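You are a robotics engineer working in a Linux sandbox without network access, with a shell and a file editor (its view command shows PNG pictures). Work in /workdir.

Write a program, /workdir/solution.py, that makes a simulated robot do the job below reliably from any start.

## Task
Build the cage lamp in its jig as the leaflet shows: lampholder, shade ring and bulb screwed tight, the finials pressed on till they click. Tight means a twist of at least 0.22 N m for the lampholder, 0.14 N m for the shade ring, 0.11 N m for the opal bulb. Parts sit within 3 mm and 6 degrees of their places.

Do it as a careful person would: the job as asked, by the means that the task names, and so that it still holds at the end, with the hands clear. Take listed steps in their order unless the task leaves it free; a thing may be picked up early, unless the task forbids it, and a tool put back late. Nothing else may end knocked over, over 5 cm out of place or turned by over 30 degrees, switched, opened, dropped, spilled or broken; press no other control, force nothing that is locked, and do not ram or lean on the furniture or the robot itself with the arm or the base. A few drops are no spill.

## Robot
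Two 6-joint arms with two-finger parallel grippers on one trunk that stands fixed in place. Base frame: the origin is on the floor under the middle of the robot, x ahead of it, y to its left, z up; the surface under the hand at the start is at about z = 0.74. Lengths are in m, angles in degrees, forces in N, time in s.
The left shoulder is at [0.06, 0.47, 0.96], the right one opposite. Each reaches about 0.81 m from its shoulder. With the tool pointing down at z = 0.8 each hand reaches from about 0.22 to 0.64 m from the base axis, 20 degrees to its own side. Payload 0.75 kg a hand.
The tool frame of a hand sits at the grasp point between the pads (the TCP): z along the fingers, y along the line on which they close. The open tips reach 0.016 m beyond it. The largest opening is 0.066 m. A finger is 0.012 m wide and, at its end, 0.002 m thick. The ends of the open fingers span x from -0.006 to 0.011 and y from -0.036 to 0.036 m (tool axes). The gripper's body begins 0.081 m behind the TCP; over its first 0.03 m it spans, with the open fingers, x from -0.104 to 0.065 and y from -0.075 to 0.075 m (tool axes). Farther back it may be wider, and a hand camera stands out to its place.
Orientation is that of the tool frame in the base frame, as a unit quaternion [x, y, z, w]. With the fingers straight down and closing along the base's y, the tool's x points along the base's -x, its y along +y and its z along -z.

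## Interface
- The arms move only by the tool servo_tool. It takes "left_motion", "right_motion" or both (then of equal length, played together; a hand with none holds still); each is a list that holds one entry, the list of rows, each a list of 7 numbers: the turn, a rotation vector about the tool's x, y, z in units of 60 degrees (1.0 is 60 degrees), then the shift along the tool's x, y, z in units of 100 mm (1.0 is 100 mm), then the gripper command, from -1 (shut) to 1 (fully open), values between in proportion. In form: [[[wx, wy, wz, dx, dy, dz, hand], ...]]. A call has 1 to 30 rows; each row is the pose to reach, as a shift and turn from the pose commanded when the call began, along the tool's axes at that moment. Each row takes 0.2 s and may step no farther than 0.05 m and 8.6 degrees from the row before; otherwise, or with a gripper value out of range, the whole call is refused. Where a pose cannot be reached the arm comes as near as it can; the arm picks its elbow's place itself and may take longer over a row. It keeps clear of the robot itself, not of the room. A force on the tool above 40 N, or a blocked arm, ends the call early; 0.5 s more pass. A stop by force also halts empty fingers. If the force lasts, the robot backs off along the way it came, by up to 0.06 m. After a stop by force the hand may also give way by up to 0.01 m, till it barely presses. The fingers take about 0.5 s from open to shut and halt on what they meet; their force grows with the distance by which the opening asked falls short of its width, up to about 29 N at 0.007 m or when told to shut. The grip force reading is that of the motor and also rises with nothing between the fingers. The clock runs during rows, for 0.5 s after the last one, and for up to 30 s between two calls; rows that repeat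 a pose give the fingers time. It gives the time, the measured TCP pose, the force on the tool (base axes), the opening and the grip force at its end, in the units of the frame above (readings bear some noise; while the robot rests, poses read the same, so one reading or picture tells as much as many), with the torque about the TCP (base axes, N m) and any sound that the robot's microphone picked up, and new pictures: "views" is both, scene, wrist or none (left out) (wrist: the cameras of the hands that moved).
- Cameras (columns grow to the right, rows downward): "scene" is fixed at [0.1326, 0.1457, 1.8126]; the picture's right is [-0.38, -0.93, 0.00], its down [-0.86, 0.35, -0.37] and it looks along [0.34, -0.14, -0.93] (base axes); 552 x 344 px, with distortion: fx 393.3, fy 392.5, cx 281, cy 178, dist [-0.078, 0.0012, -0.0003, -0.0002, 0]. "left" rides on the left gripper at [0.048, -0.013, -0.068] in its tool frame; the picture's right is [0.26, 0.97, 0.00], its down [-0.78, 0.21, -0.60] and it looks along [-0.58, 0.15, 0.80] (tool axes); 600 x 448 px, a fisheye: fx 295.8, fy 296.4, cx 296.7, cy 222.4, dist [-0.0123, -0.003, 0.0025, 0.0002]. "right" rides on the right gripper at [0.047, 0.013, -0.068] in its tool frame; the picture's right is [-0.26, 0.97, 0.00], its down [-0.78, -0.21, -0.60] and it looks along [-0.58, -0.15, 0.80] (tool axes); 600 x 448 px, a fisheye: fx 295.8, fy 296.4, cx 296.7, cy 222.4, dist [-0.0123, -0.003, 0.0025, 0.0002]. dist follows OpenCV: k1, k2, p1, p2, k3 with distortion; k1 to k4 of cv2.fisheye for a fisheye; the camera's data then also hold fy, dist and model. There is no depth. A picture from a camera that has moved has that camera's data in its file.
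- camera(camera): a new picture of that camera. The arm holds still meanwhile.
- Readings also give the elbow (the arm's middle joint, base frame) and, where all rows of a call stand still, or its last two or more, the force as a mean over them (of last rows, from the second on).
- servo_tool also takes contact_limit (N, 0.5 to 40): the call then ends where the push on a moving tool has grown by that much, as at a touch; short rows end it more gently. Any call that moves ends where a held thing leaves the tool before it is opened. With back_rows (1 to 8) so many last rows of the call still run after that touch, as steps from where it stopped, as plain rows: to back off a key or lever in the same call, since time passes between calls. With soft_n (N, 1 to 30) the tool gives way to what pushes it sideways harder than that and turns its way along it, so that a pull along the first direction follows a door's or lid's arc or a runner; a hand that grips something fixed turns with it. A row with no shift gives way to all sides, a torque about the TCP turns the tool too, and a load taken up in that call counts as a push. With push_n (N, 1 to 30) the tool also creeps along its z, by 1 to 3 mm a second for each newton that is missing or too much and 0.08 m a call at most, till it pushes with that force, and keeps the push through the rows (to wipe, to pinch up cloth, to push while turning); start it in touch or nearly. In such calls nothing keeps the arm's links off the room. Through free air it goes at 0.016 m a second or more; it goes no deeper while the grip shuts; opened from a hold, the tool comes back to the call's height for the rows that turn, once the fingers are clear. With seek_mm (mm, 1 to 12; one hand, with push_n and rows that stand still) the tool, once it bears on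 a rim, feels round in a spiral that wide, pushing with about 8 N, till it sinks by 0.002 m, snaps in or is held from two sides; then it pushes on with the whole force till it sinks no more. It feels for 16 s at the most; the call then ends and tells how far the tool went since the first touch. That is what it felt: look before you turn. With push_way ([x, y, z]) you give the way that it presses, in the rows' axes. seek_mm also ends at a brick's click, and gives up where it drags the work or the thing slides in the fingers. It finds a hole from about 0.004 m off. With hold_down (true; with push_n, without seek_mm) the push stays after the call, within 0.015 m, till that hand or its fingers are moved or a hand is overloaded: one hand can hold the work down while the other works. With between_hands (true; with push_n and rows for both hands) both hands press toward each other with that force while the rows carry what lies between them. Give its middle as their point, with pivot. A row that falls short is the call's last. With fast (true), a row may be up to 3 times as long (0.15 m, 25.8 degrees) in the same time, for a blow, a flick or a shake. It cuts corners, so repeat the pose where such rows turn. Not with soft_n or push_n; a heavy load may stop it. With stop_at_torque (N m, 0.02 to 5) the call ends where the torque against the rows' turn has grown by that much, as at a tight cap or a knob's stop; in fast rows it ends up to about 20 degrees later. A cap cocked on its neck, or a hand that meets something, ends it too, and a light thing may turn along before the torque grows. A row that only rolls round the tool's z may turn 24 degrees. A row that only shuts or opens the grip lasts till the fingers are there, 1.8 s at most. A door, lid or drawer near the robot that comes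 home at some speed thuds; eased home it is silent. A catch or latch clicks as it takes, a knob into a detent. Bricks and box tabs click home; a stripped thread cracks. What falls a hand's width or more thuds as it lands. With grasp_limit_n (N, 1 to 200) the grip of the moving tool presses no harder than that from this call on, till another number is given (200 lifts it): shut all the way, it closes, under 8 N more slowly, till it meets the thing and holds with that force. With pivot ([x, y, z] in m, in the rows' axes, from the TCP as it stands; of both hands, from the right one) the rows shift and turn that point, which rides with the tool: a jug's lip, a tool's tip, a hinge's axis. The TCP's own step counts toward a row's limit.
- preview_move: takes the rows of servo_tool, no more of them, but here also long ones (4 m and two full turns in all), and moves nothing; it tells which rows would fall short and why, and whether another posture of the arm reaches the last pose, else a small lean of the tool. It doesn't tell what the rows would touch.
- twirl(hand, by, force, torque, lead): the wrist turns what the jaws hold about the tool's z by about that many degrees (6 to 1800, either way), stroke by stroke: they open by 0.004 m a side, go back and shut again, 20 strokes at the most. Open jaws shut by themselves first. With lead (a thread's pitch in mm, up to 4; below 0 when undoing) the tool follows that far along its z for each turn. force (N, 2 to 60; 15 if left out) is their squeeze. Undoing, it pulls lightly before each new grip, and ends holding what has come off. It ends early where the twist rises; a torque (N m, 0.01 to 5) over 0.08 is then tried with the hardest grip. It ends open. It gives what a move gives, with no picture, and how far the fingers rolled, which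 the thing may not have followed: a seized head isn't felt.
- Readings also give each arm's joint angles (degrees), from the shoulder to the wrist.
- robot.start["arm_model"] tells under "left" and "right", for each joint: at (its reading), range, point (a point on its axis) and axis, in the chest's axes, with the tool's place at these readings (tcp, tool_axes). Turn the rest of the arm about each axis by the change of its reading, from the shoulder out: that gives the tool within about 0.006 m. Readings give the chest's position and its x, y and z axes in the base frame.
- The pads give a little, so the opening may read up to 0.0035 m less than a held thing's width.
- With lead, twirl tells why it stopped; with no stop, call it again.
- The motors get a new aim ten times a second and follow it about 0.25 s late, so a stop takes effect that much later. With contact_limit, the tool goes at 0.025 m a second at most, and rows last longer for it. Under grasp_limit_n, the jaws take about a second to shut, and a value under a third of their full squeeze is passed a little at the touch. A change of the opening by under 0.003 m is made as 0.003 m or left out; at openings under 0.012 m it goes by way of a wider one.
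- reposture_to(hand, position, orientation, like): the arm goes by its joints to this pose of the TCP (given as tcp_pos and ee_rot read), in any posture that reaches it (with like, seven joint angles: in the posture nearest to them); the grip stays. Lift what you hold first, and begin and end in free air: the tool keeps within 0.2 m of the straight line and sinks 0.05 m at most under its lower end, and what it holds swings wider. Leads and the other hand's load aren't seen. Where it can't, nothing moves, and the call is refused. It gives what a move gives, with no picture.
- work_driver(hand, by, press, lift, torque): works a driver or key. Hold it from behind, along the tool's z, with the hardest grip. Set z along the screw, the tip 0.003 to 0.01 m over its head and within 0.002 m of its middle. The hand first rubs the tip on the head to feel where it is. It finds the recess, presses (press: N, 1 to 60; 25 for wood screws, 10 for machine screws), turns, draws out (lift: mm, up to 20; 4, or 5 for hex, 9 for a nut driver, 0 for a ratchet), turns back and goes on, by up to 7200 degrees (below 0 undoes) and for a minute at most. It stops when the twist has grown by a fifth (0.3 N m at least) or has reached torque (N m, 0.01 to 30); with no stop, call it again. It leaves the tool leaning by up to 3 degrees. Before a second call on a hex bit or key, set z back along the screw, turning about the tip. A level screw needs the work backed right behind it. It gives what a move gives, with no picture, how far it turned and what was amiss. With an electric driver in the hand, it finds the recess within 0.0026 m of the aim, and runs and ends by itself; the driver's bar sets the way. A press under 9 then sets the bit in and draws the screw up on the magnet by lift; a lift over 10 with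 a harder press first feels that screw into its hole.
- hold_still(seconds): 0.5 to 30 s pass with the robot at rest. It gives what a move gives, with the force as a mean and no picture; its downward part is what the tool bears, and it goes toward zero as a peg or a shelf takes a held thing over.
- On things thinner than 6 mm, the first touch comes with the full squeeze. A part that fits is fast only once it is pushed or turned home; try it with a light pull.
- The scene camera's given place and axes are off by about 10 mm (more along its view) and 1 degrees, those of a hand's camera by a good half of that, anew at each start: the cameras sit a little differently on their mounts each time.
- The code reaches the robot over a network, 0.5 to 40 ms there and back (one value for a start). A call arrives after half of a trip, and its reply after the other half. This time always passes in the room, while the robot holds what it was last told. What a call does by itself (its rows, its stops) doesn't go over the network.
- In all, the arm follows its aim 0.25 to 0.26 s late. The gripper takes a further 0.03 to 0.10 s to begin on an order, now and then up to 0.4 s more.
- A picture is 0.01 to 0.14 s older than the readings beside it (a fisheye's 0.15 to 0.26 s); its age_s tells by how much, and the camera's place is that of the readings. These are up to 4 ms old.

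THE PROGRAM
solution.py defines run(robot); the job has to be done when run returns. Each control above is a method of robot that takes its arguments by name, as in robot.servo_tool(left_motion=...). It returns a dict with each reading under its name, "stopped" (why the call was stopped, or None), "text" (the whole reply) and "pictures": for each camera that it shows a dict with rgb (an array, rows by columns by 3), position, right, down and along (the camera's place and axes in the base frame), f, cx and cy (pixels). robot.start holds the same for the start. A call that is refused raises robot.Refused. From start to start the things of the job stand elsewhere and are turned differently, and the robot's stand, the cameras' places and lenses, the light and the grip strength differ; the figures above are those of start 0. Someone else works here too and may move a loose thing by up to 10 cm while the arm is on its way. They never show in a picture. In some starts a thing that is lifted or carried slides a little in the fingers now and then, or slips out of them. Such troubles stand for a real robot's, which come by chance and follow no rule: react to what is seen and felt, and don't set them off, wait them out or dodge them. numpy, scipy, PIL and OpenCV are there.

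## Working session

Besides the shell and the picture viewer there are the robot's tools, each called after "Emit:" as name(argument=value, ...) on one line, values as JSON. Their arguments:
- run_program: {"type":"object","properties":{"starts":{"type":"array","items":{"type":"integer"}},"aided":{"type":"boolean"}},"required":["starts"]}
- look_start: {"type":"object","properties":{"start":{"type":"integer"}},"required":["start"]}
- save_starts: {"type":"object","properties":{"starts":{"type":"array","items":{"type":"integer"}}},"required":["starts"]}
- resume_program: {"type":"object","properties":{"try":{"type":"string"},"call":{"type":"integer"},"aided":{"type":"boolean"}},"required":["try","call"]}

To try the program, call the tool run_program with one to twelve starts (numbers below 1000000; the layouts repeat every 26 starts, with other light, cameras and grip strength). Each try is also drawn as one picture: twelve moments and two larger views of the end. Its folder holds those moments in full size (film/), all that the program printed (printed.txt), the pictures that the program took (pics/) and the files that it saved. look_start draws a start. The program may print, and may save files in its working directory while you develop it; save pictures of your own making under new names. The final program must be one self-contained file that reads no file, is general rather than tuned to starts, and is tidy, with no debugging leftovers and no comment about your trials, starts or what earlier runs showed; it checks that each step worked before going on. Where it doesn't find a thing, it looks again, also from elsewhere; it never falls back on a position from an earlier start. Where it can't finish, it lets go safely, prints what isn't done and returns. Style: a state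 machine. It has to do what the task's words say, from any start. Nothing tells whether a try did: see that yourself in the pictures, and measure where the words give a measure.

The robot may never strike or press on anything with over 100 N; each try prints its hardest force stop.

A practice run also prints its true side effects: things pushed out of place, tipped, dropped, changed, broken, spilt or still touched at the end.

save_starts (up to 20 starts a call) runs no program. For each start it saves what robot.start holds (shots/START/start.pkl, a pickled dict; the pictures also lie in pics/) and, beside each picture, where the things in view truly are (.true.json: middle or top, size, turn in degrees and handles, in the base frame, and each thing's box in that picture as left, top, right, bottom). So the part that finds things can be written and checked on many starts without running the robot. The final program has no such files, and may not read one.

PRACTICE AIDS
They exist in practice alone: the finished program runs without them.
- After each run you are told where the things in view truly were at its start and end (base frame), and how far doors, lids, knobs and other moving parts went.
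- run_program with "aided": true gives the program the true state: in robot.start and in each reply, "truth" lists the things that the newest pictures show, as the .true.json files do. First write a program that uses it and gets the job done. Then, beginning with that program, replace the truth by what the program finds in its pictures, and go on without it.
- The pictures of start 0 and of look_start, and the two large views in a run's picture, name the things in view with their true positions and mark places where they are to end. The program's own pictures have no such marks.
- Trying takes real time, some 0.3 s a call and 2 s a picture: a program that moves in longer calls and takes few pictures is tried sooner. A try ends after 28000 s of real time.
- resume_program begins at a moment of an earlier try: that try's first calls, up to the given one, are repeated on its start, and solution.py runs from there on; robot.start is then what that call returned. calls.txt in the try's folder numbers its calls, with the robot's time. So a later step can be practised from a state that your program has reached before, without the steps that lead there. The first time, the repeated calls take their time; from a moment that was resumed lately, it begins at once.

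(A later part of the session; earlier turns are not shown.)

```bash
cd /workdir; cat src/e_arm.py src/f_plan.py src/g_parts.py
```

```text
# -------------------------------------------------------------------- arms

LOWEST, HIGHEST = rad([-150, -95, 30, -165, 12, -168]), rad([150, 66, 165, 165, 115, 168])
LEVERS = np.array([0.6, 0.6, 0.45, 0.15, 0.25, 0.12])
OPEN, STAND_OFF = 0.066, 0.05


def jacobian(side, q):
    """How the TCP's shift and turn follow from the joints."""
    place, axes = chain(side, q + 1e-6 * np.vstack([np.zeros(6), np.eye(6)]))[2:]
    return np.hstack([place[1:] - place[0], rotvec(axes[1:] @ axes[0].T)]).T / 1e-6


def travel(a, b):
    return norm((a - b) * LEVERS, axis=-1)


def opening_for(width):
    return OPEN if width > 0.045 else width + 0.018


class Arm:
    """Moves one arm. Each joint sticks until its aim leads it by the edge of a friction band,
    so aims are set ahead by that edge while it moves and in the band's middle at rest."""

    STIFFNESS = np.array([43.0, 220.0, 227.0, 60.0, 37.0, 10.0])
    BAND = rad([0.16, 0.72, 0.38, 0.22, 0.25, 0.2])
    ASTRAY = rad([1.3, 2.3, 1.6, 2, 2, 2])

    def __init__(self, cell, side):
        self.cell, self.side = cell, side
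        self.linkage = Linkage(side)
        self.middle = rad([0, -1.05, -0.42, 0, 0, 0])
        self.opening, self.load, self.grip, self.held = OPEN, None, None, None
        self.q = self.aim = self.width = self.force = self.torque = None
        self.troubles = []

    @property
    def tool(self):
        return self.linkage.tool(self.q)

    @property
    def other(self):
        return next(arm for arm in self.cell.arms if arm is not self)

    @property
    def emptied(self):
        """Whether the load has slipped out of the fingers."""
        return bool(self.load) and self.width < 0.4 * self.held

    def spheres(self, q=None, opening=None, loaded=True):
        """The arm, its hand and its load as spheres, in one posture or many."""
        q, link = self.q if q is None else q, self.linkage
        hand = hand_balls(max(self.opening, self.width) if opening is None else opening)
        if self.load and loaded:
            hand = np.vstack([hand, placed(self.grip, self.load.shape.coarse)])
        elbow, wrist, tcp, axes = chain(self.side, q + link.errors[:6])
        shares = np.linspace(0, 1, 8)[:, None]
        centres = np.concatenate([shoulder(self.side) + shares[3:] * (elbow - shoulder(self.side))[..., None, :],
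                                  elbow[..., None, :] + shares * (wrist - elbow)[..., None, :],
                                  tcp[..., None, :] + hand[:, :3] @ np.swapaxes(axes, -1, -2)], -2)
        radii = np.r_[np.full(13, 0.045), hand[:, 3]]
        return np.concatenate([apply(link.foot(), centres), np.broadcast_to(radii[:, None], centres.shape[:-1] + (1,))], -1)

    def strain(self, q):
        """How awkward postures are: infinite out of range, and higher near those that have led to trouble."""
        cost = (np.clip((rad(60) - q[..., 2]) / rad(30), 0, None) ** 2 + np.clip((rad(35) - q[..., 4]) / rad(20), 0, None) ** 2
                + (q[..., 3] / rad(110)) ** 2 + (q[..., 5] / rad(150)) ** 4
                + sum(1.5 * np.exp(-(travel(q, trouble) / 0.08) ** 2) for trouble in self.troubles))
        return np.where(((q > LOWEST) & (q < HIGHEST)).all(-1), cost, np.inf)

    def joints(self, tools):
        path = self.linkage.joints(np.array(tools))
        if not np.isfinite(path).all():
            raise Setback(f"the {self.side} arm cannot reach a pose")
        return path

    def before(self, tools, share=1.0):
        """Poses in front of grips: drawn back along the fingers, or partly upward where that would straighten the wrist."""
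        straight = (self.linkage.joints(backed(tools, STAND_OFF))[..., 4] < rad(16)) & (np.abs(tools[..., 2, 1]) < 0.2)
        return np.where(straight[..., None, None], raised(backed(tools, 0.015 * share), 0.04 * share), backed(tools, STAND_OFF * share))

    def read(self, reply):
        self.q = backward(self.side, told_pose(reply, self.side))
        self.width = reply[self.side + "_width"]
        self.force, self.torque = (np.array(reply[self.side + key]) for key in ("_ft_force", "_torque"))
        if self.load:
            self.load.place = self.tool @ self.grip

    def led(self, q, steps=0.0):
        """The aims for postures that are reached by the given steps of the joints."""
        burden = rad([0, 0.8, 0, 0, 0, 0]) * np.clip(np.sin(q[..., 1:2]) - 0.33, -0.3, None)
        return q + self.middle - burden + (self.BAND + burden) * np.clip(steps / rad(0.01), -1, 1)

    def take_aim(self):
        """Puts the commanded pose, which no reading tells, at a known place."""
        self.aim = self.led(np.clip(self.q, LOWEST, HIGHEST))
        t = forward(self.side, self.aim)
        with suppress(self.cell.robot.Refused):
            self.cell.call("reposture_to", hand=self.side, position=t[:3, 3].tolist(),
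                           orientation=Rotation.from_matrix(t[:3, :3]).as_quat().tolist(),
                           like=np.insert(np.degrees(self.aim), 2, 0).tolist())

    def halt(self, reason):
        self.take_aim()
        raise Stopped(f"the {self.side} arm {reason}")

    def play(self, aims, **options):
        """Runs through joint aims, one a row."""
        steps = []
        for before, aim in zip([self.aim] + list(aims), aims):
            far, wide = apart(forward(self.side, before), forward(self.side, aim))
            count = int(max(far / 0.047, wide / rad(8.2))) + 1
            steps += list(np.linspace(before, aim, count + 1)[1:])
        for part in np.array_split(np.array(steps), -(-len(steps) // 30)):
            origin = inverse(forward(self.side, self.aim))
            moves = [origin @ forward(self.side, aim) for aim in part]
            rows = [np.r_[rotvec(t[:3, :3]) / rad(60), t[:3, 3] / 0.1, 2 * self.opening / OPEN - 1].tolist() for t in moves]
            reply = self.cell.call("servo_tool", **{self.side + "_motion": [rows]}, **options)
            self.aim = part[-1]
            if self.emptied:
                self.halt(f"lost the {self.load.name}")
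            if reply["stopped"]:
                self.halt(reply["stopped"])
            if "out of reach" in reply["text"]:
                self.troubles.append(self.q)
                self.halt("fell short of a pose")

    def aims_along(self, path, pace):
        """Aims that lead the arm along a path of joint angles at up to pace metres a row."""
        length = np.r_[0, np.cumsum(norm(np.diff(path, axis=0) * [0.55, 0.55, 0.4, 0.25, 0.3, 0.25], axis=1))]
        shares = np.linspace(0, 1, int(1.2 * length[-1] / pace) + 2)
        shares -= 0.5 * np.sin(2 * np.pi * shares) / (2 * np.pi)
        points = np.array([np.interp(shares * length[-1], length, column) for column in np.transpose(path)]).T
        aims = list(self.led(points[1:], np.diff(points, axis=0)))
        return aims + aims[-1:] * 2

    def follow(self, path, pace):
        self.play(self.aims_along(np.vstack([self.q, path]), pace) + [self.led(path[-1])])

    def slide(self, target, pace=0.015):
        """Moves the tool in a straight line."""
        far, wide = apart(self.tool, target)
        shares = np.linspace(0, 1, int(far / 0.01 + wide / 0.1) + 2)[1:]
        self.follow(self.joints([between(self.tool, target, share) for share in shares]), pace)

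    def arrive(self, goal):
        """Checks a move through free air, and shifts the bands' middles by a part of what it fell short."""
        if (np.abs(goal - self.q) > self.ASTRAY).any():
            self.halt("did not get to its goal")
        self.middle = self.middle + np.clip(goal - self.q, -self.BAND, self.BAND) * [0.05, 0.3, 0.2, 0.05, 0.1, 0.05]

    def settle(self, target, point):
        """Moves the tool to a pose through free air, until a point that rides with it is in place."""
        for _ in range(3):
            self.slide(target)
            self.arrive(self.joints(target))
            off = apply(self.tool @ inverse(target), point) - point
            if norm(off[:2]) < 0.0015 and abs(off[2]) < 0.002:
                break

    def move_fingers(self, opening):
        self.opening = opening
        for _ in range(2):
            with suppress(Stopped):
                return self.play([self.aim], grasp_limit_n=200)

    def take(self, thing, grip):
        self.load, self.grip, self.held = thing, grip, self.width
        thing.place = self.tool @ grip

    def slack(self):
        """The ways that the load may have swung or slid between the pads."""
        axes = self.tool[:3, :3]
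        return np.hstack([swings(self.load, self.tool[:3, 3], axes, (1.2, 3.5, 1.5)),
                          np.vstack([axes * (0.002, 0.0015, 0.002), np.zeros((3, 3))])])

    def let_go(self, width):
        """Opens the fingers from a thing of that width and draws them back."""
        self.load = None
        self.move_fingers(opening_for(width))
        self.slide(self.before(self.tool), 0.02)

    def bear(self, tools, force, **options):
        """Leads the tool through poses, one a row, while it bears down with a force."""
        path = self.joints(tools)
        push = -force * jacobian(self.side, self.q)[2] / self.STIFFNESS
        self.play(list(self.led(path, np.diff(np.vstack([self.q, path]), axis=0)) + push), **options)

    def press(self, force):
        """Bears straight down with a force beyond the shoulder's friction, and eases off again."""
        push = -force * jacobian(self.side, self.q)[2] / self.STIFFNESS
        self.play([self.led(self.q, share * np.eye(6)[1]) + share * push for share in (0.3, 0.6, 0.8, 1, 1, 1, 1, 0.6, 0.3, 0)])

    def stab(self, tool, point, way, tilt):
        """Lifts the load off a rim, tips it about a point of it so that its edge toward way dips, and
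        lowers it on a slant along way."""
        tool = turned(tool, tilt * np.cross(UP, way), point)
        off, over, under = self.joints([raised(self.tool, 0.003), shifted(tool, 0.004 * UP - 0.002 * way), raised(tool, -0.006)])
        self.play(self.aims_along([self.q, off, over], 0.007) + self.aims_along([over, under], 0.004) + [self.led(under)])

    def rock(self, tool, point, way, stroke, tilt):
        """Tips the load about a point so that its edge toward way dips, draws it along way from
        stroke[0] to stroke[1] until that edge meets a wall, and rights it there."""
        def at(slide, share, height=0.0):
            return shifted(turned(tool, share * tilt * np.cross(UP, way), point), slide * way + height * UP)

        self.slide(at(stroke[0], 1, 0.003), 0.01)
        self.bear([at(stroke[0], 1, 0.001), at(stroke[0], 1)] + [at(slide, 1) for slide in np.linspace(*stroke, 7)]
                  + [at(stroke[1], share) for share in (0.7, 0.4, 0.1, -0.2, -0.2)]
                  + [at(stroke[1] * share, 0, -0.001) for share in (0.6, 0.3, 0)], 3.5)
# ---------------------------------------------------------------- planning

class Obstacles:
    """A floor, the robot's slab and a set of spheres, to keep other spheres away from."""

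    SIGHT = 0.035

    def __init__(self, spheres, floor=TABLE):
        self.floor = floor
        sizes = BEAD * 1.5 ** np.ceil(np.log(np.maximum(spheres[:, 3] / BEAD, 1)) / np.log(1.5) - 0.2)
        self.groups = [(cKDTree(spheres[sizes == size, :3], leafsize=32, balanced_tree=False),
                        spheres[sizes == size, 3].max()) for size in np.unique(sizes)]

    def gaps(self, spheres, headroom=1.0):
        """The room around each sphere; of its height over the floor only one part in headroom counts."""
        centres, radii = spheres[..., :3], spheres[..., 3]
        gaps = np.minimum((centres[..., 2] - self.floor - radii) / headroom, self.SIGHT)
        gaps = np.minimum(gaps, norm(np.maximum(centres[..., ::2] - SLAB, 0), axis=-1) - radii)
        for tree, size in self.groups:
            reach = radii + size + self.SIGHT
            near = ((centres > tree.mins - reach[..., None]) & (centres < tree.maxes + reach[..., None])).all(-1)
            for batch in (near & (radii < 0.01), near & (radii >= 0.01)):
                if batch.any():
                    found = tree.query(centres[batch], eps=0.05, distance_upper_bound=reach[batch].max())[0]
                    gaps[batch] = np.minimum(gaps[batch], found - size - radii[batch])
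        return gaps

    def crowding(self, spheres):
        """A cost for each set of a hand's spheres: infinite if any of them has too little room."""
        radii = spheres[..., 3]
        room = self.gaps(spheres) - 0.0005 - 0.3 * np.minimum(radii, 0.025)
        cost = 2 * (np.clip(1 - room / np.minimum(0.02, 2 * radii), 0, 1) ** 2 * np.where(radii > 0.005, 1, 0.4)).max(-1)
        return np.where(room.min(-1) > 0, cost, np.inf)


def shortest(lengths):
    """The shortest way from node 0 to node 1."""
    total, after = lengths[:, 1].copy(), np.ones(len(lengths), int)
    total[1] = 0
    for _ in range(5):
        ways = lengths + total
        better = ways.min(1) < total
        total, after = np.where(better, ways.min(1), total), np.where(better, ways.argmin(1), after)
    path = [0]
    while path[-1] != 1:
        path.append(after[path[-1]])
    return path


def route(arm, goal, obstacles, margin=0.022):
    """A short path of postures to the goal that keeps a margin, less so next to its ends."""
    def gaps(postures):
        return obstacles.gaps(arm.spheres(postures), headroom=3)

    def clear(a, b):
        path = np.linspace(a, b, int(travel(a, b) / 0.012) + 3)[1:-1]
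        for part in (path[2::5], np.delete(path, np.s_[2::5], 0)):
            need = np.minimum((spare + 4 * margin * travel(part[:, None], ends)[..., None]).min(1), margin)
            if (gaps(part) < need).any():
                return False
        return True

    ends = np.array([arm.q, goal])
    spare = gaps(ends) - 0.002
    if clear(*ends):
        return ends[1:]
    chance = np.random.default_rng(1)
    tools = [arm.linkage.tool(q) for q in ends]
    for count in (30, 200):
        stops = [raised(backed(t, back), height) for t in tools
                 for height, back in ((0.04, 0), (0.09, 0), (0.16, 0), (0.24, 0), (0, 0.06), (0.06, 0.06), (0.12, 0.12))]
        stops += [shifted(t, by) for t in tools for by in chance.normal([0, 0, 0.06], 0.05, (count // 3, 3))]
        for share in chance.uniform(-0.1, 1.1, count):
            t = shifted(between(*tools, share), chance.normal([-0.04, 0, 0.1], 0.09))
            stops.append(turned(t, chance.normal(0, 0.3, 3), t[:3, 3]))
        nodes = arm.linkage.joints(np.array(stops))
        mixes = nodes[chance.integers(len(nodes), size=(2, count))]
        nodes = np.vstack([nodes, np.hstack([mixes[0, :, :3], ends[chance.integers(2, size=count), 3:]]), mixes.mean(0)])
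        nodes = nodes[np.isfinite(arm.strain(nodes))]
        nodes = np.vstack([ends, nodes[gaps(nodes).min(-1) > margin]])
        lengths, passed = travel(nodes[:, None], nodes) + 0.03, set()
        for _ in range(2 * count + 40):
            path = shortest(lengths)
            for i, j in zip(path, path[1:]):
                if (i, j) not in passed and not clear(nodes[i], nodes[j]):
                    lengths[i, j] = lengths[j, i] = 1e3
                    lengths[[i, j]] += 0.02
                    break
                passed.add((i, j))
            else:
                return nodes[path[1:]]
    return None


def viewpoints(arm, points, obstacles, screens, far=0.15, dip=rad(28), beside=()):
    """Postures from which the arm's camera sees the points past the screens, best first and each
    with its cost. They look from other sides than the views beside."""
    chance, count, centre = np.random.default_rng(2), 2500, points.mean(0)
    lens = arm.linkage.lens()
    yaws, dips = chance.uniform(-np.pi, np.pi, count), chance.uniform(rad(8), rad(85), count)
    eyes = centre - far * chance.uniform(1, 1.9, (count, 1)) * polar(np.cos(dips), yaws, -np.sin(dips))
    axes = tool_axes(yaws + chance.normal(0, 0.25, count), np.pi / 2 - dips - chance.uniform(0.1, 0.85, count))
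    tools = np.concatenate([arm.tool[None], pose(eyes - axes @ lens[:3, 3], axes)])
    postures = np.vstack([arm.q, arm.linkage.joints(tools[1:])])
    cameras = tools @ lens
    sight = centre - cameras[:, :3, 3]
    costs = (0.4 * arm.strain(postures) + 1.2 * np.abs(np.log(norm(sight, axis=1) / far)) + 0.8 * travel(postures, arm.q)
             + 1.5 * (np.arcsin(-unit(sight)[:, 2]) - dip) ** 2 + 2 * (1 - (unit(sight) * cameras[:, :3, 2]).sum(1)))
    costs += 1.2 * np.max([(unit(sight[:, :2]) @ unit((centre - view.eye)[:2])) ** 2 for view in beside], 0, initial=0)
    costs[0] -= 0.3
    order = np.argsort(np.nan_to_num(costs, nan=np.inf))[:min(400, np.isfinite(costs).sum())]
    order = order[obstacles.gaps(arm.spheres(postures[order], OPEN), headroom=1.5).min(-1) > 0.02][:100]
    for k in order:
        rays = unit(apply(inverse(cameras[k]), points))
        lost = hidden(cameras[k, :3, 3], points, np.vstack([screens, placed(tools[k], fingers(OPEN))]), 0.008)
        costs[k] += 4 * (lost | (rays[:, 2] < 0.55) | (np.abs(rays[:, 1]) > 0.65)).mean()
    return [(costs[k], postures[k]) for k in sorted(order, key=costs.__getitem__)]


class Grips:
    """The ways to hold a kind of thing, as tool poses in its frame: a row for each style,
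    and in it a copy for each turn that leaves the thing looking the same."""

    PAD = 0.003

    def __init__(self, shape, turns, pinches):
        own = cKDTree(shape.beads)
        styles = []
        for point, axis, width, depth, cost in pinches:
            across = unit(np.array(axis, float))
            down = unit(across * across[2] - UP)
            hand = hand_balls(opening_for(width / 1000))
            for angle in rad(np.arange(-180, 180, 12)):
                along = turn(across * angle) @ down
                axes = np.c_[np.cross(across, along), across, along]
                t = pose(np.array(point) / 1000 - axes @ [self.PAD, 0, depth / 1000], axes)
                way_in = np.vstack([placed(backed(t, back), hand) for back in np.linspace(0, STAND_OFF, 6)])
                shut = placed(t, fingers(width / 1000))
                if ((own.query(way_in[:, :3])[0] > BEAD + 1.15 * way_in[:, 3]).all()
                        and (own.query(shut[:, :3])[0] > 0.0005 + shut[:, 3]).all()):
                    styles.append((t, width / 1000, cost))
        poses, self.widths, self.costs = (np.array(column) for column in zip(*styles))
        self.turns = pose(axes=rot(2, 2 * np.pi * np.arange(turns) / turns))
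        self.poses = self.turns @ poses[:, None]

    def costs_at(self, arm, place, lift, obstacles):
        """What it costs the arm to take the thing from a place or to leave it there, with each grip,
        if the thing has to rise by lift to come free."""
        tools = place @ self.poses
        stages = [tools, arm.before(tools), raised(tools, lift), arm.before(tools, 0.5)]
        postures = arm.linkage.joints(np.array(stages))
        costs = arm.strain(postures).max(0)
        costs[(np.ptp(postures, axis=0) > 1.5).any(-1)] = np.inf
        for width in np.unique(self.widths):
            crowding = np.zeros(costs.shape)
            for stage in postures:
                chosen = np.isfinite(costs + crowding) & (self.widths == width)[:, None]
                spheres = arm.spheres(stage[chosen], opening_for(width), loaded=False)
                crowding[chosen] = np.maximum(crowding[chosen], obstacles.crowding(spheres))
            costs += crowding
        return costs
# ------------------------------------------------------------------- parts

def round_pinches(width, *levels, yaws=(0,)):
    """Pinches across a round thing; a level is a height, a depth in the fingers and a cost."""
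    return [((0, 0, height), polar(1, rad(yaw)), width, depth, cost) for height, depth, cost in levels for yaw in yaws]


def rib_pinches():
    pinches = []
    for piece, share, cost in ((1, 0.55, 0.3), (2, 0.3, 0.2), (2, 0.7, 0.3), (3, 0.3, 0.5), (3, 0.75, 0.8), (4, 0.6, 1.1)):
        start, end = RIB_PATH[piece:piece + 2]
        for axis, width in ((np.array([0, 1, 0]), 4), (np.cross(end - start, (0, 1, 0)), 5)):
            pinches += [(start + share * (end - start), sign * axis, width, 5, cost) for sign in (1, -1)]
    return pinches


# For each kind of part: how many turns about its axis leave it looking the same, and where it is pinched.
HOLDS = {
    "cord grip": (6, round_pinches(14, (52, 3, 0), (68, 3, 0.6), yaws=(30,))),
    "collar": (24, round_pinches(54, (9, 10, 0), (11, 11, 0.3))),
    "hub": (6, round_pinches(29, (34, 10, 0), (36, 11, 0.5), yaws=(0, 15, 30, 45))),
    "lampholder": (24, round_pinches(38, (38, 4, 0), (28, 6, 0.2))),
    "sleeve": (24, round_pinches(44, (32, 4, 0))),
    "shade ring": (24, round_pinches(54, (7, 12, 0), (9, 12, 0.5))),
    "bulb": (24, round_pinches(51, (75, 2, 0)) + round_pinches(26, (13, 8, 1))),
    "rib": (1, rib_pinches()),
    "hoop": (6, [(polar(76.3, rad(at), 2.5), polar(sign, rad(at)), 9, 8, abs(at - 30) / 40)
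                 for at in (20, 30, 40) for sign in (1, -1)]),
    "finial": (24, round_pinches(15, (7, 12, 0), (9, 12.5, 0.5))),
}
RIB_HOMES = [pose((0.0198, 0.165 + 0.05 * k, 0.026), rot(1, rad(2.85))) for k in range(6)]
GRIP_HOME, BULB_HOME = pose((0.105, -0.195, 0.004)), pose((0.105, -0.381, 0.004))
RAISED = [box(-60, 60, -60, 60, 0, 33), box(70, 140, -420, -160, 0, 26), box(-10, 50, 135, 445, 0, 26),
          box(-165, 35, -395, -305, 0, 14)]
NOTHING = np.zeros((0, 4))

# Shares of a thing's outline that the pictures must show: to find it, and to find it again close by.
SURE, LIKELY = 0.5, 0.38


def resting(name, shift):
    """The freedom of a thing that lies loose."""
    if name in ("hoop", "rib", "cord grip", "bulb"):
        return freedom(shift, 2, 5, 0.001)
    return freedom(shift, spin=7)


def seated(thing):
    """The freedom of a part on its seat."""
    if thing.name == "rib":
        return np.hstack([swings(thing, thing.place[:3, 3], thing.place[:3, :3], (1, 1.5, 2.5)), freedom(0.0005, lift=0.001)])
    return freedom(0.001, 1.5, 3, 0.002)


def symmetry(name):
    return HOLDS[name][0] if name in HOLDS else 1


@cache
def shape_of(name):
    return SHAPES[name]()


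@cache
def grips_of(name):
    return Grips(shape_of(name), *HOLDS[name])


class Thing:
    def __init__(self, name, place=None):
        self.name, self.place = name, place
        self.round = symmetry(name) > 6
        self.seat = None

    @property
    def shape(self):
        return shape_of(self.name)

    @property
    def grips(self):
        return grips_of(self.name)

    @property
    def middle(self):
        return apply(self.place, self.shape.middle)

    def spheres(self, place=None):
        beads = apply(self.place if place is None else place, self.shape.beads)
        return np.c_[beads, np.full(len(beads), self.shape.bead)]
```

```bash
cd /workdir; cat src/i_carry.py
```

```text
# ------------------------------------------------------------------ carries

HOVER, LIFT = 0.012, 0.035


def level(millimetres, yaw=0.0, radius=0.0):
    return pose(polar(radius / 1000, yaw, millimetres / 1000), rot(2, yaw))


# The leaflet's steps: the part, the thing that takes it, its poses on that thing (far ones first), and the heights
# over such a pose at which it has to get past a rim.
ASSEMBLY = {
    "cord grip": ("jig", [level(12)], (21,)),
    "collar": ("cord grip", [level(30)], (68, 55)),
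    "hub": ("cord grip", [level(46)], (52, 39)),
    "lampholder": ("cord grip", [level(86)], (12,)),
    "sleeve": ("lampholder", [level(-14)], (70,)),
    "shade ring": ("lampholder", [level(36)], (20,)),
    "bulb": ("lampholder", [level(30)], (26,)),
    "rib": ("hub", [level(26, rad(yaw), 40) for yaw in (30, -30, 90, -90, 150, -150)], (21.4,)),
    "hoop": ("hub", [level(195.2, rad(30))], (14,)),
    "finial": ("rib", [level(175.3, 0, 35.7)], (9.2,)),
}
KIT = Counter({name: 6 if name in ("rib", "finial") else 1 for name in ASSEMBLY})
PEGS, LIGHT = ("cord grip", "bulb", "rib"), ("rib", "hoop", "finial")
PIN = np.array([0.0357, 0, 0.1845])

# The twist given to each thread lies well over what counts as tight, and under that of the thread below it.
Thread = namedtuple("Thread", "twist turns travel")
THREADS = {"lampholder": Thread(0.65, 4.05, 0.006), "shade ring": Thread(0.35, 3.25, 0.0065), "bulb": Thread(0.28, 3, 0.011)}


class Seat:
    """A place for a part: on a base, or with none on the table or in the air."""

    def __init__(self, offset, base=None, rims=(0,)):
        self.offset, self.base, self.rims = offset, base, np.array(rims) / 1000
        self.entry = self.rims[0]

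    @property
    def place(self):
        return self.base.place @ self.offset if self.base else self.offset

    @property
    def axis(self):
        return self.base.place[:3, 2] if self.base else UP


def seats_for(name, fitted):
    """The seats for a kind of part on the things fitted so far that are still empty."""
    base_name, offsets, rims = ASSEMBLY[name]
    return [Seat(offset, base, rims) for base in fitted if base.name == base_name for offset in offsets
            if not any(t.seat and t.seat.base is base and np.array_equal(t.seat.offset, offset) for t in fitted)]


def finished_lamp(jig):
    things = [jig]
    for name in ASSEMBLY:
        things += [Thing(name, seat.place) for seat in seats_for(name, things)]
    return things[1:]


class Carry:
    """An arm takes a thing with a copy of one style of grip and leaves it at a seat with another copy."""

    def __init__(self, cost, arm, thing, style, take, seat, leave):
        grips = thing.grips
        self.cost, self.arm, self.thing, self.seat, self.style, self.take = cost, arm, thing, seat, style, take
        self.hold, self.width = grips.poses[style, take], grips.widths[style]
        self.turn = grips.turns[leave] @ inverse(grips.turns[take])

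    @property
    def goal(self):
        return self.seat.place @ self.turn

    @property
    def height(self):
        """How far the thing is over its seat."""
        return (self.thing.place - self.goal)[:3, 3] @ self.seat.axis

    @property
    def at_seat(self):
        """Whether the thing is on its way down to a seat on the lamp."""
        return bool(self.seat.base) and norm((self.thing.place - self.goal)[:2, 3]) < 0.02 and self.height > -0.02

    def tool(self, height):
        """The pose of the tool at which its load is a height over its seat."""
        return shifted(self.goal @ inverse(self.arm.grip), height * self.seat.axis)

    def landmarks(self, ribs=()):
        """Points of the thing and of its base that a view should show, most of them near where the two meet."""
        points = np.vstack([apply(part.place, part.shape.points) for part in (self.thing, *(ribs or [self.seat.base]))])
        mouths = [apply(rib.place, PIN) for rib in ribs] or [apply(self.goal, self.seat.entry * UP)]
        order = np.argsort(norm(points[:, None] - mouths, axis=-1).min(1))
        return points[order[np.int32(np.linspace(0, 1, 70, endpoint=False) ** 3 * len(points))]]

    def aim_at_pins(self, ribs):
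        """Shifts and turns the hoop's goal so that its eyes, which are long outward, fit the pins best."""
        x, y, _ = apply(inverse(self.goal), [apply(rib.place, PIN) for rib in ribs]).T
        radii, angles = np.hypot(x, y), np.arctan2(y, x)
        slopes = np.vstack([np.c_[-np.sin(angles), np.cos(angles), radii], np.c_[np.cos(angles), np.sin(angles), 0 * radii]])
        x, y, spin = np.linalg.lstsq(slopes, np.r_[wrap(angles, rad(60)) * radii, radii - radii.mean()], rcond=None)[0]
        self.turn = self.turn @ pose((x, y, 0), rot(2, spin))

    def pass_rim(self, rim, failures):
        """Lowers the thing past a rim, with slanting stabs and then with rocking where it catches."""
        arm, name, mouth = self.arm, self.thing.name, apply(self.goal, rim * UP)
        if self.height > rim + 0.006:
            arm.slide(self.tool(rim + 0.003), 0.01)
            arm.arrive(arm.joints(self.tool(rim + 0.003)))
        arm.slide(self.tool(rim - 0.006), 0.004)
        outward = heading(mouth - shoulder(arm.side))
        sign, spread = (1 if name in PEGS else -1), 0.0008 + 0.0002 * min(failures, 3)
        for attempt, (aside, twist) in enumerate(((0, 0), (1, 1), (-1, -1), (0.5, -1), (-0.5, 1))):
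            if self.height < rim - 0.003:
                break
            tool = turned(self.tool(rim), (not self.thing.round) * rad(twist * (0.5 if name == "hoop" else 2)) * UP, mouth)
            if attempt < 2 or name in LIGHT:
                tool = shifted(tool, polar(aside * spread, outward + np.pi / 2))
                arm.stab(tool, mouth, polar(1, outward), 0 if name in ("hoop", "finial") else sign * rad(3))
            else:
                stroke = sign * np.array([-0.0025, 0.003 + 0.02 * (mouth[2] - TABLE - 0.033)])
                arm.rock(tool, mouth, polar(1, outward + rad(130 * attempt + 50 * failures - 260)), stroke, rad(4))
        return self.height < rim - 0.003

    def sink_to(self, height):
        """Pushes the thing down, harder each time, until it is felt at that height over its seat."""
        for beyond in (0.004, 0.009, 0.016):
            self.arm.slide(self.tool(height - beyond), 0.008)
            if self.height < height + 0.0035:
                return True
        return False


def strokes(costs):
    """For each copy of a grip, how many clockwise steps to further copies stay possible."""
    possible = [np.isfinite(np.roll(costs, k, 1)) for k in range(costs.shape[1] // 2 + 1)]
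    return np.cumprod(possible, 0)[1:].sum(0)


class Carrier:
    """Finds the carries that bring one of some like things to one of some seats."""

    EASY, DETOUR = 3.0, 2.5

    def __init__(self, cell, things):
        self.cell, self.things, self.grips = cell, things, things[0].grips
        self.takes = {(arm, thing): self.take_costs(arm, thing, thing.place) for thing in things for arm in cell.arms}

    def take_costs(self, arm, thing, place):
        obstacles = Obstacles(self.cell.spheres([thing]))
        return self.grips.costs_at(arm, place, self.cell.lift_for(thing), obstacles) + self.grips.costs[:, None]

    def leave_costs(self, arm, seat, without=()):
        obstacles = Obstacles(self.cell.spheres(without))
        costs = self.grips.costs_at(arm, seat.place, seat.entry + HOVER, obstacles)
        if seat.base and self.things[0].name in THREADS:
            steps = strokes(costs)
            costs = np.where(steps >= 2, costs + np.clip(2 - steps / 4, 0, 2), np.inf)
        return costs + 0.8 * (1 + (seat.place @ self.grips.poses)[..., 2, 2])

    @staticmethod
    def join(arm, thing, takes, seat, leaves):
        totals = takes.min(1) + leaves.min(1)
        style = totals.argmin()
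        return Carry(totals[style], arm, thing, style, takes[style].argmin(), seat, leaves[style].argmin())

    def direct(self, leaves):
        return min((self.join(arm, thing, takes, seat, costs) for (arm, thing), takes in self.takes.items()
                    for (other, seat), costs in leaves.items() if other is arm), key=lambda carry: carry.cost)

    def aside(self, most=4):
        """Carries to free spots on the table."""
        for spot in self.cell.free_spots(self.things[0].shape.radius)[:most]:
            seat = Seat(spot)
            carry = self.direct({(arm, seat): self.leave_costs(arm, seat) for arm in self.cell.arms})
            if np.isfinite(carry.cost):
                yield carry

    def by_table(self, leaves):
        for first in self.aside():
            takes = {arm: self.take_costs(arm, first.thing, first.goal) for arm in self.cell.arms}
            then = min(self.join(arm, first.thing, takes[arm], seat, costs).cost for (arm, seat), costs in leaves.items())
            if np.isfinite(then):
                return first.cost + then, [first]
        return np.inf, []

    def by_hand(self, leaves):
        """Two carries that meet in the air, where one hand takes the thing from the other."""
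        grips, chance = self.grips, np.random.default_rng(3)
        axes = Rotation.random(1500, random_state=3).as_matrix()
        places = pose(chance.normal([0.3, 0, 1.03], [0.06, 0.12, 0.05], (1500, 3)) - axes @ self.things[0].shape.middle, axes)
        obstacles = Obstacles(self.cell.spheres(self.things))

        def cheapest(table, arm):
            rows = [(costs[style].min(), key, style, costs[style].argmin()) for (own, key), costs in table.items()
                    if own is arm for style in np.flatnonzero(np.isfinite(costs).any(1))]
            return sorted(rows, key=lambda row: row[0])[:60]

        def hands(style, copy):
            hold, opening = grips.poses[style, copy], opening_for(grips.widths[style])
            return np.vstack([placed(backed(hold, back), hand_balls(opening)) for back in (0, STAND_OFF / 2, STAND_OFF)])

        pairs = sorted(((a[0] + b[0], giver, a[1:], b[1:], copy) for giver in self.cell.arms
                        for a in cheapest(self.takes, giver) for b in cheapest(leaves, giver.other)
                        for copy in range(0, len(grips.turns), 3)), key=lambda pair: pair[0])
        best, tried = (np.inf, []), 0
        for cost, giver, (thing, style, take), (seat, next_style, leave), copy in pairs[:3000]:
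            if cost > best[0] or tried > 25:
                break
            one, two = hands(style, take), hands(next_style, copy)
            if (norm(one[:, None, :3] - two[:, :3], axis=-1) - one[:, 3:] - two[:, 3]).min() < 0.008:
                continue
            tried += 1
            postures = [arm.linkage.joints(np.array([places @ hold, backed(places @ hold, STAND_OFF)])) for arm, hold in
                        ((giver, grips.poses[style, take]), (giver.other, grips.poses[next_style, copy]))]
            costs = cost + sum(arm.strain(q).max(0) for arm, q in zip((giver, giver.other), postures)) + 0.3 * (1 - axes[:, 2, 2])
            for k in np.argsort(costs)[:8]:
                if costs[k] >= best[0]:
                    break
                one, two = (arm.spheres(q[:, k], OPEN).reshape(-1, 4) for arm, q in zip((giver, giver.other), postures))
                links = two[two[:, 3] > 0.04]
                if (obstacles.gaps(np.vstack([one, two, thing.spheres(places[k])]), headroom=3).min() > 0.03
                        and (norm(one[:, None, :3] - links[:, :3], axis=-1) - one[:, 3:] - links[:, 3]).min() > 0.02):
                    best = costs[k], [Carry(cost, giver, thing, style, take, Seat(places[k]), take),
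                                      Carry(cost, giver.other, thing, next_style, copy, seat, leave)]
        return best

    def redirect(self, carry, seats):
        """The best carry to one of the seats with the grip that the arm has, as a list of one or none."""
        options = [(self.leave_costs(carry.arm, seat, self.things)[carry.style], seat) for seat in seats]
        return [Carry(costs.min(), carry.arm, carry.thing, carry.style, carry.take, seat, costs.argmin())
                for costs, seat in sorted(options, key=lambda option: option[0].min())[:1] if np.isfinite(costs.min())]

    def put_down(self, carry):
        """A carry that leaves the held thing resting on the table."""
        thing = carry.thing
        rest = next(rests(thing.name))
        turns = pose(axes=rot(2, SIXTHS if rest[2, 2] < 1 else [0]))
        return self.redirect(carry, [Seat(spot @ t @ rest) for spot in self.cell.free_spots(thing.shape.radius)[:12:3] for t in turns])

    def plan(self, seat):
        leaves = {(arm, seat): self.leave_costs(arm, seat, self.things * (len(self.things) == 1)) for arm in self.cell.arms}
        carry = self.direct(leaves)
        if carry.cost < self.EASY:
            return [carry]
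        cost, carries = (self.by_hand if self.things[0].name in PEGS else self.by_table)(leaves)
        if cost + self.DETOUR < carry.cost:
            return carries
        if np.isinf(carry.cost):
            raise Setback(f"no way was found to carry the {self.things[0].name}")
        return [carry]


class Turner:
    """Turns a part on its thread, stroke by stroke, with the grip that allows the longest strokes."""

    STEP, FREE = rad(15), 0.1

    def __init__(self, cell, thing, seat, turns):
        self.thing, self.seat, self.thread = thing, seat, THREADS[thing.name]
        grips, obstacles, options = thing.grips, Obstacles(cell.spheres([thing])), []
        for arm in cell.arms:
            costs = grips.costs_at(arm, seat.place, 0, obstacles)
            steps = strokes(np.where(costs < 3.5, costs, np.inf))
            merits = np.minimum(steps, 10) - 0.3 * costs - 3 * grips.costs[:, None] - 8 * (1 + grips.poses[..., 2, 2])
            merits[steps < 2] = -np.inf
            best = np.unravel_index(merits.argmax(), merits.shape)
            options.append((merits[best] + (arm.load is thing), arm, grips.poses[best], grips.widths[best[0]], steps[best]))
        _, self.arm, self.hold, self.width, self.steps = max(options, key=lambda option: option[0])
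        self.turns, self.idle, self.twist = turns, [0.15], 0.0

    @property
    def place(self):
        return self.seat.place @ pose(max(1 - self.turns / self.thread.turns, 0) * self.thread.travel * UP)

    def tool(self, step):
        return self.place @ pose(axes=rot(2, -step * self.STEP)) @ self.hold

    def sweep(self, first, last):
        return [self.tool(step) for step in np.linspace(first, last, int(2 * abs(last - first)) + 2)[1:]]

    def stroke(self):
        """One clockwise stroke: fast while the part runs free, then in small steps while its twist is
        measured against the reading of free strokes. Ends open, and tells whether the part is tight."""
        arm, wanted, step = self.arm, self.thread.twist, 0.0
        arm.move_fingers(0)
        if abs(arm.width - self.width) > 0.007:
            raise Setback(f"the fingers missed the {self.thing.name}")
        before = self.twist
        if before <= self.FREE:
            try:
                arm.bear(self.sweep(0, self.steps), 3, stop_at_torque=0.08)
                step = self.steps
                self.idle.append(arm.torque[2])
            except Stopped:
                off = arm.tool[:3, :3] @ self.tool(0)[:3, :3].T
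                step = np.clip(wrap(-heading(off[:, 0]) - 1.5) + 1.5, 0, None) / self.STEP
        while step < self.steps and self.twist < wanted:
            step += max(0.1, (wanted - self.twist) / 1.5)
            arm.bear([self.tool(step)], 3)
            self.twist = arm.torque[2] - max(np.median(self.idle), 0.1)
        self.turns += step * self.STEP / (2 * np.pi)
        arm.move_fingers(opening_for(self.width))
        tight = self.twist >= wanted or min(before, self.twist) > 0.6 * wanted
        if not tight:
            arm.bear(self.sweep(step, 0), 0)
        return tight
```

```bash
cd /workdir; cat src/k_job.py
```

```text
# ------------------------------------------------------------ state machine

class Job:
    """Each state is a method that does one piece of the work and returns the next state."""

    PATIENCE = 8

    def __init__(self, robot, cell=None):
        self.cell = cell or Cell(robot)
        self.carries, self.tidied, self.setbacks = [], [], Counter()
        self.wanted, self.turner, self.lost = next(iter(ASSEMBLY)), None, False

    def run(self, state):
        while state:
            state = self.step(state)

    def step(self, state):
        try:
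            return state()
        except (Setback, self.cell.robot.Refused) as setback:
            print(f"{state.__name__}: {setback}")
            self.setbacks[len(self.cell.fitted)] += 1
            self.lost = isinstance(setback, Lost)
            return self.recover if self.failures < self.PATIENCE + 3 else self.finish

    @property
    def failures(self):
        """How often the present step has gone wrong."""
        return self.setbacks[len(self.cell.fitted)]

    @property
    def carry(self):
        return self.carries[0]

    def survey(self):
        """Looks over the table."""
        cell = self.cell
        for arm in cell.arms:
            arm.take_aim()
        cell.take_stock(cell.scan(0.01 * self.failures))
        return self.tidy

    def tidy(self):
        """Moves parts away from the jig that the growing lamp would put out of reach."""
        cell, order = self.cell, list(ASSEMBLY)
        lamp = finished_lamp(cell.jig)
        for thing in cell.things:
            if (thing.name in order[order.index(self.wanted) + 1:] and not thing.seat and thing not in self.tidied
                    and norm((thing.middle - cell.jig.middle)[:2]) < 0.19):
                self.tidied.append(thing)
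                earlier = order[:order.index(thing.name)]
                gone = [thing] + [other for other in cell.things if other.name in earlier]
                obstacles = Obstacles(np.vstack([cell.spheres(gone)] + [part.spheres() for part in lamp if part.name in earlier]))
                if min(thing.grips.costs_at(arm, thing.place, LIFT, obstacles).min() for arm in cell.arms) > 1.8:
                    self.carries = list(islice(Carrier(cell, [thing]).aside(), 1))
                    if self.carries:
                        return self.fetch
        return self.choose

    def choose(self):
        """Picks the leaflet's next step and plans its carries."""
        cell, self.carries, self.turner = self.cell, [], None
        if self.failures >= self.PATIENCE:
            return self.finish
        for self.wanted in ASSEMBLY:
            seats = seats_for(self.wanted, cell.fitted)
            if seats:
                loose = [thing for thing in cell.named(self.wanted) if not thing.seat]
                if not loose:
                    return self.search_table
                self.carries = Carrier(cell, loose).plan(seats[0])
                return self.fetch
        return self.finish

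    def fetch(self):
        """Brings the hand in front of the thing and looks whether it is still there."""
        cell, carry = self.cell, self.carry
        arm, thing, tool = carry.arm, carry.thing, carry.thing.place @ carry.hold
        arm.opening = opening_for(carry.width)
        cell.go(arm, arm.joints(arm.before(tool)), arm.joints([tool, raised(tool, cell.lift_for(thing))]))
        if arm.other.load:
            ways = arm.other.slack() * (1 + min(self.failures, 2) / 2)
            fit = cell.measure([Guess([thing], ways)], [cell.look(arm), cell.look(arm.other)], 0.0016)
        else:
            fit = cell.measure([Guess([thing], resting(thing.name, 0.002))], [cell.look(arm)])
        if fit.support[thing] < LIKELY:
            raise Lost(f"the {thing.name} is not where it was")
        thing.place = shifted(fit.places[thing], fit.drifts[0])
        return self.grasp

    def grasp(self):
        """Closes the fingers on the thing and lifts it, or takes it over from the other hand."""
        cell, carry = self.cell, self.carry
        arm, thing, place, giver = carry.arm, carry.thing, carry.thing.place, carry.arm.other
        if giver.load:
            giver.grip = inverse(giver.tool) @ place
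        arm.settle(place @ carry.hold, thing.middle)
        arm.move_fingers(0)
        cell.heard = ""
        if not max(carry.width - 0.005, 0.002) < arm.width < carry.width + 0.003:
            raise Lost(f"the fingers missed the {thing.name}")
        off, lift = inverse(place @ carry.hold) @ arm.tool, cell.lift_for(thing)
        arm.take(thing, inverse(carry.hold @ pose(off[:3, 3] * [1, 0, 1], rot(1, rotvec(off[:3, :3])[1]))))
        if giver.load:
            giver.let_go(giver.held)
        else:
            arm.slide(raised(arm.tool, lift))
        return self.bring

    def bring(self):
        """Carries the thing to a point over its seat, or to where the other hand takes it."""
        cell, carry, arm = self.cell, self.carry, self.carry.arm
        if len(self.carries) > 1:
            cell.go(arm, arm.joints(carry.tool(0)))
            self.carries.pop(0)
            return self.fetch
        cell.go(arm, arm.joints(carry.tool(carry.seat.entry + HOVER)), arm.joints([carry.tool(0), arm.before(carry.tool(0))]))
        return self.align if carry.seat.base else self.set_down

    def set_down(self):
        """Leaves the thing on the table."""
        carry = self.carry
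        carry.arm.slide(carry.tool(-0.003), 0.008)
        carry.arm.let_go(carry.width)
        carry.thing.place = carry.goal
        return self.tidy

    def align(self):
        """Measures the held part against the lamp, from its own hand and from the other one."""
        cell, carry = self.cell, self.carry
        arm, thing, base = carry.arm, carry.thing, carry.seat.base
        ribs = cell.named("rib") if thing.name == "hoop" else [base] if base.name == "rib" else []
        spared = arm.spheres(arm.joints([carry.tool(0), arm.before(carry.tool(0))]), OPEN).reshape(-1, 4)
        views = [cell.look(arm)]
        for _ in range(1 + (self.failures > 0)):
            views += cell.watch(arm.other, carry.landmarks(ribs), spared, beside=views)
        fit = cell.gauge({thing: arm.slack() * (1 + min(self.failures, 3) / 2), **{rib: seated(rib) for rib in ribs}}, views)
        if fit.support[thing] < LIKELY:
            raise Setback(f"the {thing.name} is not seen in the hand")
        for rib in ribs:
            rib.place = fit.places[rib]
        arm.take(thing, inverse(arm.tool) @ fit.places[thing])
        if thing.name == "hoop":
            carry.aim_at_pins(ribs)
        return self.insert

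    def insert(self):
        """Lowers the part past each rim on its way and onto its seat."""
        carry, name = self.carry, self.carry.thing.name
        for rim in carry.seat.rims:
            if not carry.pass_rim(rim, self.failures):
                raise Setback(f"the {name} did not go in")
        if name == "finial":
            return self.press
        if not carry.sink_to(THREADS[name].travel if name in THREADS else 0):
            raise Setback(f"the {name} did not go all the way down")
        return self.screw if name in THREADS else self.release

    def press(self):
        """Presses the finial down, harder each time, until it clicks."""
        for force in (8, 15, 22, 28, 33):
            if "click" in self.cell.heard:
                break
            with suppress(Stopped):
                self.carry.arm.press(force)
        if "click" not in self.cell.heard:
            raise Setback("the finial did not click")
        return self.release

    def screw(self):
        """Leaves the part on its thread and takes the best grip for turning."""
        cell, carry = self.cell, self.carry
        self.turner = turner = Turner(cell, carry.thing, carry.seat, self.turner.turns if self.turner else 0.0)
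        if carry.arm.load:
            carry.arm.let_go(carry.width)
        carry.thing.place, arm = turner.place, turner.arm
        arm.opening = opening_for(turner.width)
        cell.go(arm, arm.joints(arm.before(turner.tool(0))), arm.joints(turner.sweep(0, turner.steps)))
        arm.slide(turner.tool(0))
        return self.tighten

    def tighten(self):
        """Gives the part one more stroke; it has to get tight after about the turns that its thread has."""
        carry, turner, thing = self.carry, self.turner, self.carry.thing
        if not turner.stroke():
            if turner.turns > turner.thread.turns + 3:
                raise Lost(f"the {thing.name} does not get tight")
            return self.tighten
        if turner.turns < turner.thread.turns - 1.5:
            raise Setback(f"the {thing.name} jams on its thread")
        thing.seat, thing.place = carry.seat, carry.goal
        self.carries = []
        turner.arm.let_go(turner.width)
        return self.choose

    def release(self):
        """Leaves the part on its seat."""
        self.carry.arm.let_go(self.carry.width)
        return self.verify

    def verify(self):
        """Looks whether the part sits on its seat; if it seems not to, looks again from elsewhere."""
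        cell, carry, thing = self.cell, self.carry, self.carry.thing
        views = [cell.look(arm) for arm in cell.arms]
        for arm in (*cell.arms, None):
            if cell.perch(thing, carry.goal, carry.seat.rims, views) > LIKELY and carry.height < 0.004:
                thing.seat, thing.place = carry.seat, thing.place if thing.name == "rib" else carry.goal
                return self.choose
            if arm:
                views = views[-2:] + cell.watch(arm, carry.landmarks(), beside=views[-1:])
        raise Lost(f"the {thing.name} is not on its seat")

    def recover(self):
        """Frees the hands from whatever they met, and goes on with what they still hold."""
        cell = self.cell
        if not self.carries:
            return self.choose if cell.things else self.survey
        carry = self.carry
        arm, thing = carry.arm, carry.thing
        for own in cell.arms:
            if own.emptied:
                own.load, self.lost = None, True
        if arm.load:
            arm.slide(raised(arm.tool, cell.lift_for(thing) if carry.at_seat else 0.001), 0.01)
            return self.bring if self.failures < 2 else self.replan
        for own in cell.arms:
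            if not own.load and norm(own.tool[:3, 3] - thing.middle) < thing.shape.radius + 0.02:
                own.troubles.append(own.q)
                own.let_go(carry.width)
        if arm.other.load:
            return self.fetch
        return self.search if self.lost else self.screw if self.turner else self.choose

    def replan(self):
        """Finds another way with the held part: to its seat, or to the table, from where it is taken anew."""
        carry, carrier = self.carry, Carrier(self.cell, [self.carry.thing])
        carry.arm.troubles.append(carry.arm.q)
        again = self.failures % 3 == 0 and carry.thing.name not in PEGS
        if again or self.failures >= self.PATIENCE:
            self.carries = carrier.put_down(carry) or self.carries
        elif len(self.carries) == 1 and carry.thing.round:
            self.carries = carrier.redirect(carry, [carry.seat]) or self.carries
        return self.bring

    def search(self):
        """Looks for a lost part: on the lamp if it was there, and on the table around its last place."""
        cell, carry, thing = self.cell, self.carry, self.carry.thing
        point = thing.middle
        if carry.at_seat:
            views = [view for arm in cell.arms for view in cell.watch(arm, carry.landmarks())]
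            if cell.perch(thing, carry.goal, carry.seat.rims, views) > SURE:
                return self.choose
        cell.things.remove(thing)
        self.carries = []
        cell.find_more(thing.name, cell.look_round(point), point)
        return self.tidy

    def search_table(self):
        """Looks all over the table for the part that is wanted next."""
        if not self.cell.find_more(self.wanted, self.cell.scan(0.04 + 0.01 * self.failures)):
            raise Setback(f"no {self.wanted} was found")
        return self.choose

    def finish(self):
        """Clears the hands and tells what is not done."""
        cell = self.cell
        for arm in cell.arms:
            with suppress(Setback, cell.robot.Refused):
                if arm.load:
                    cell.lay_down(arm)
                cell.go(arm, posture(arm.side, *PARK))
        undone = KIT - Counter(thing.name for thing in cell.fitted)
        print("Not fitted: " + ", ".join(f"{count} x {name}" for name, count in undone.items()) if undone else "The lamp is built.")


def run(robot):
    job = Job(robot)
    job.run(job.survey)
```

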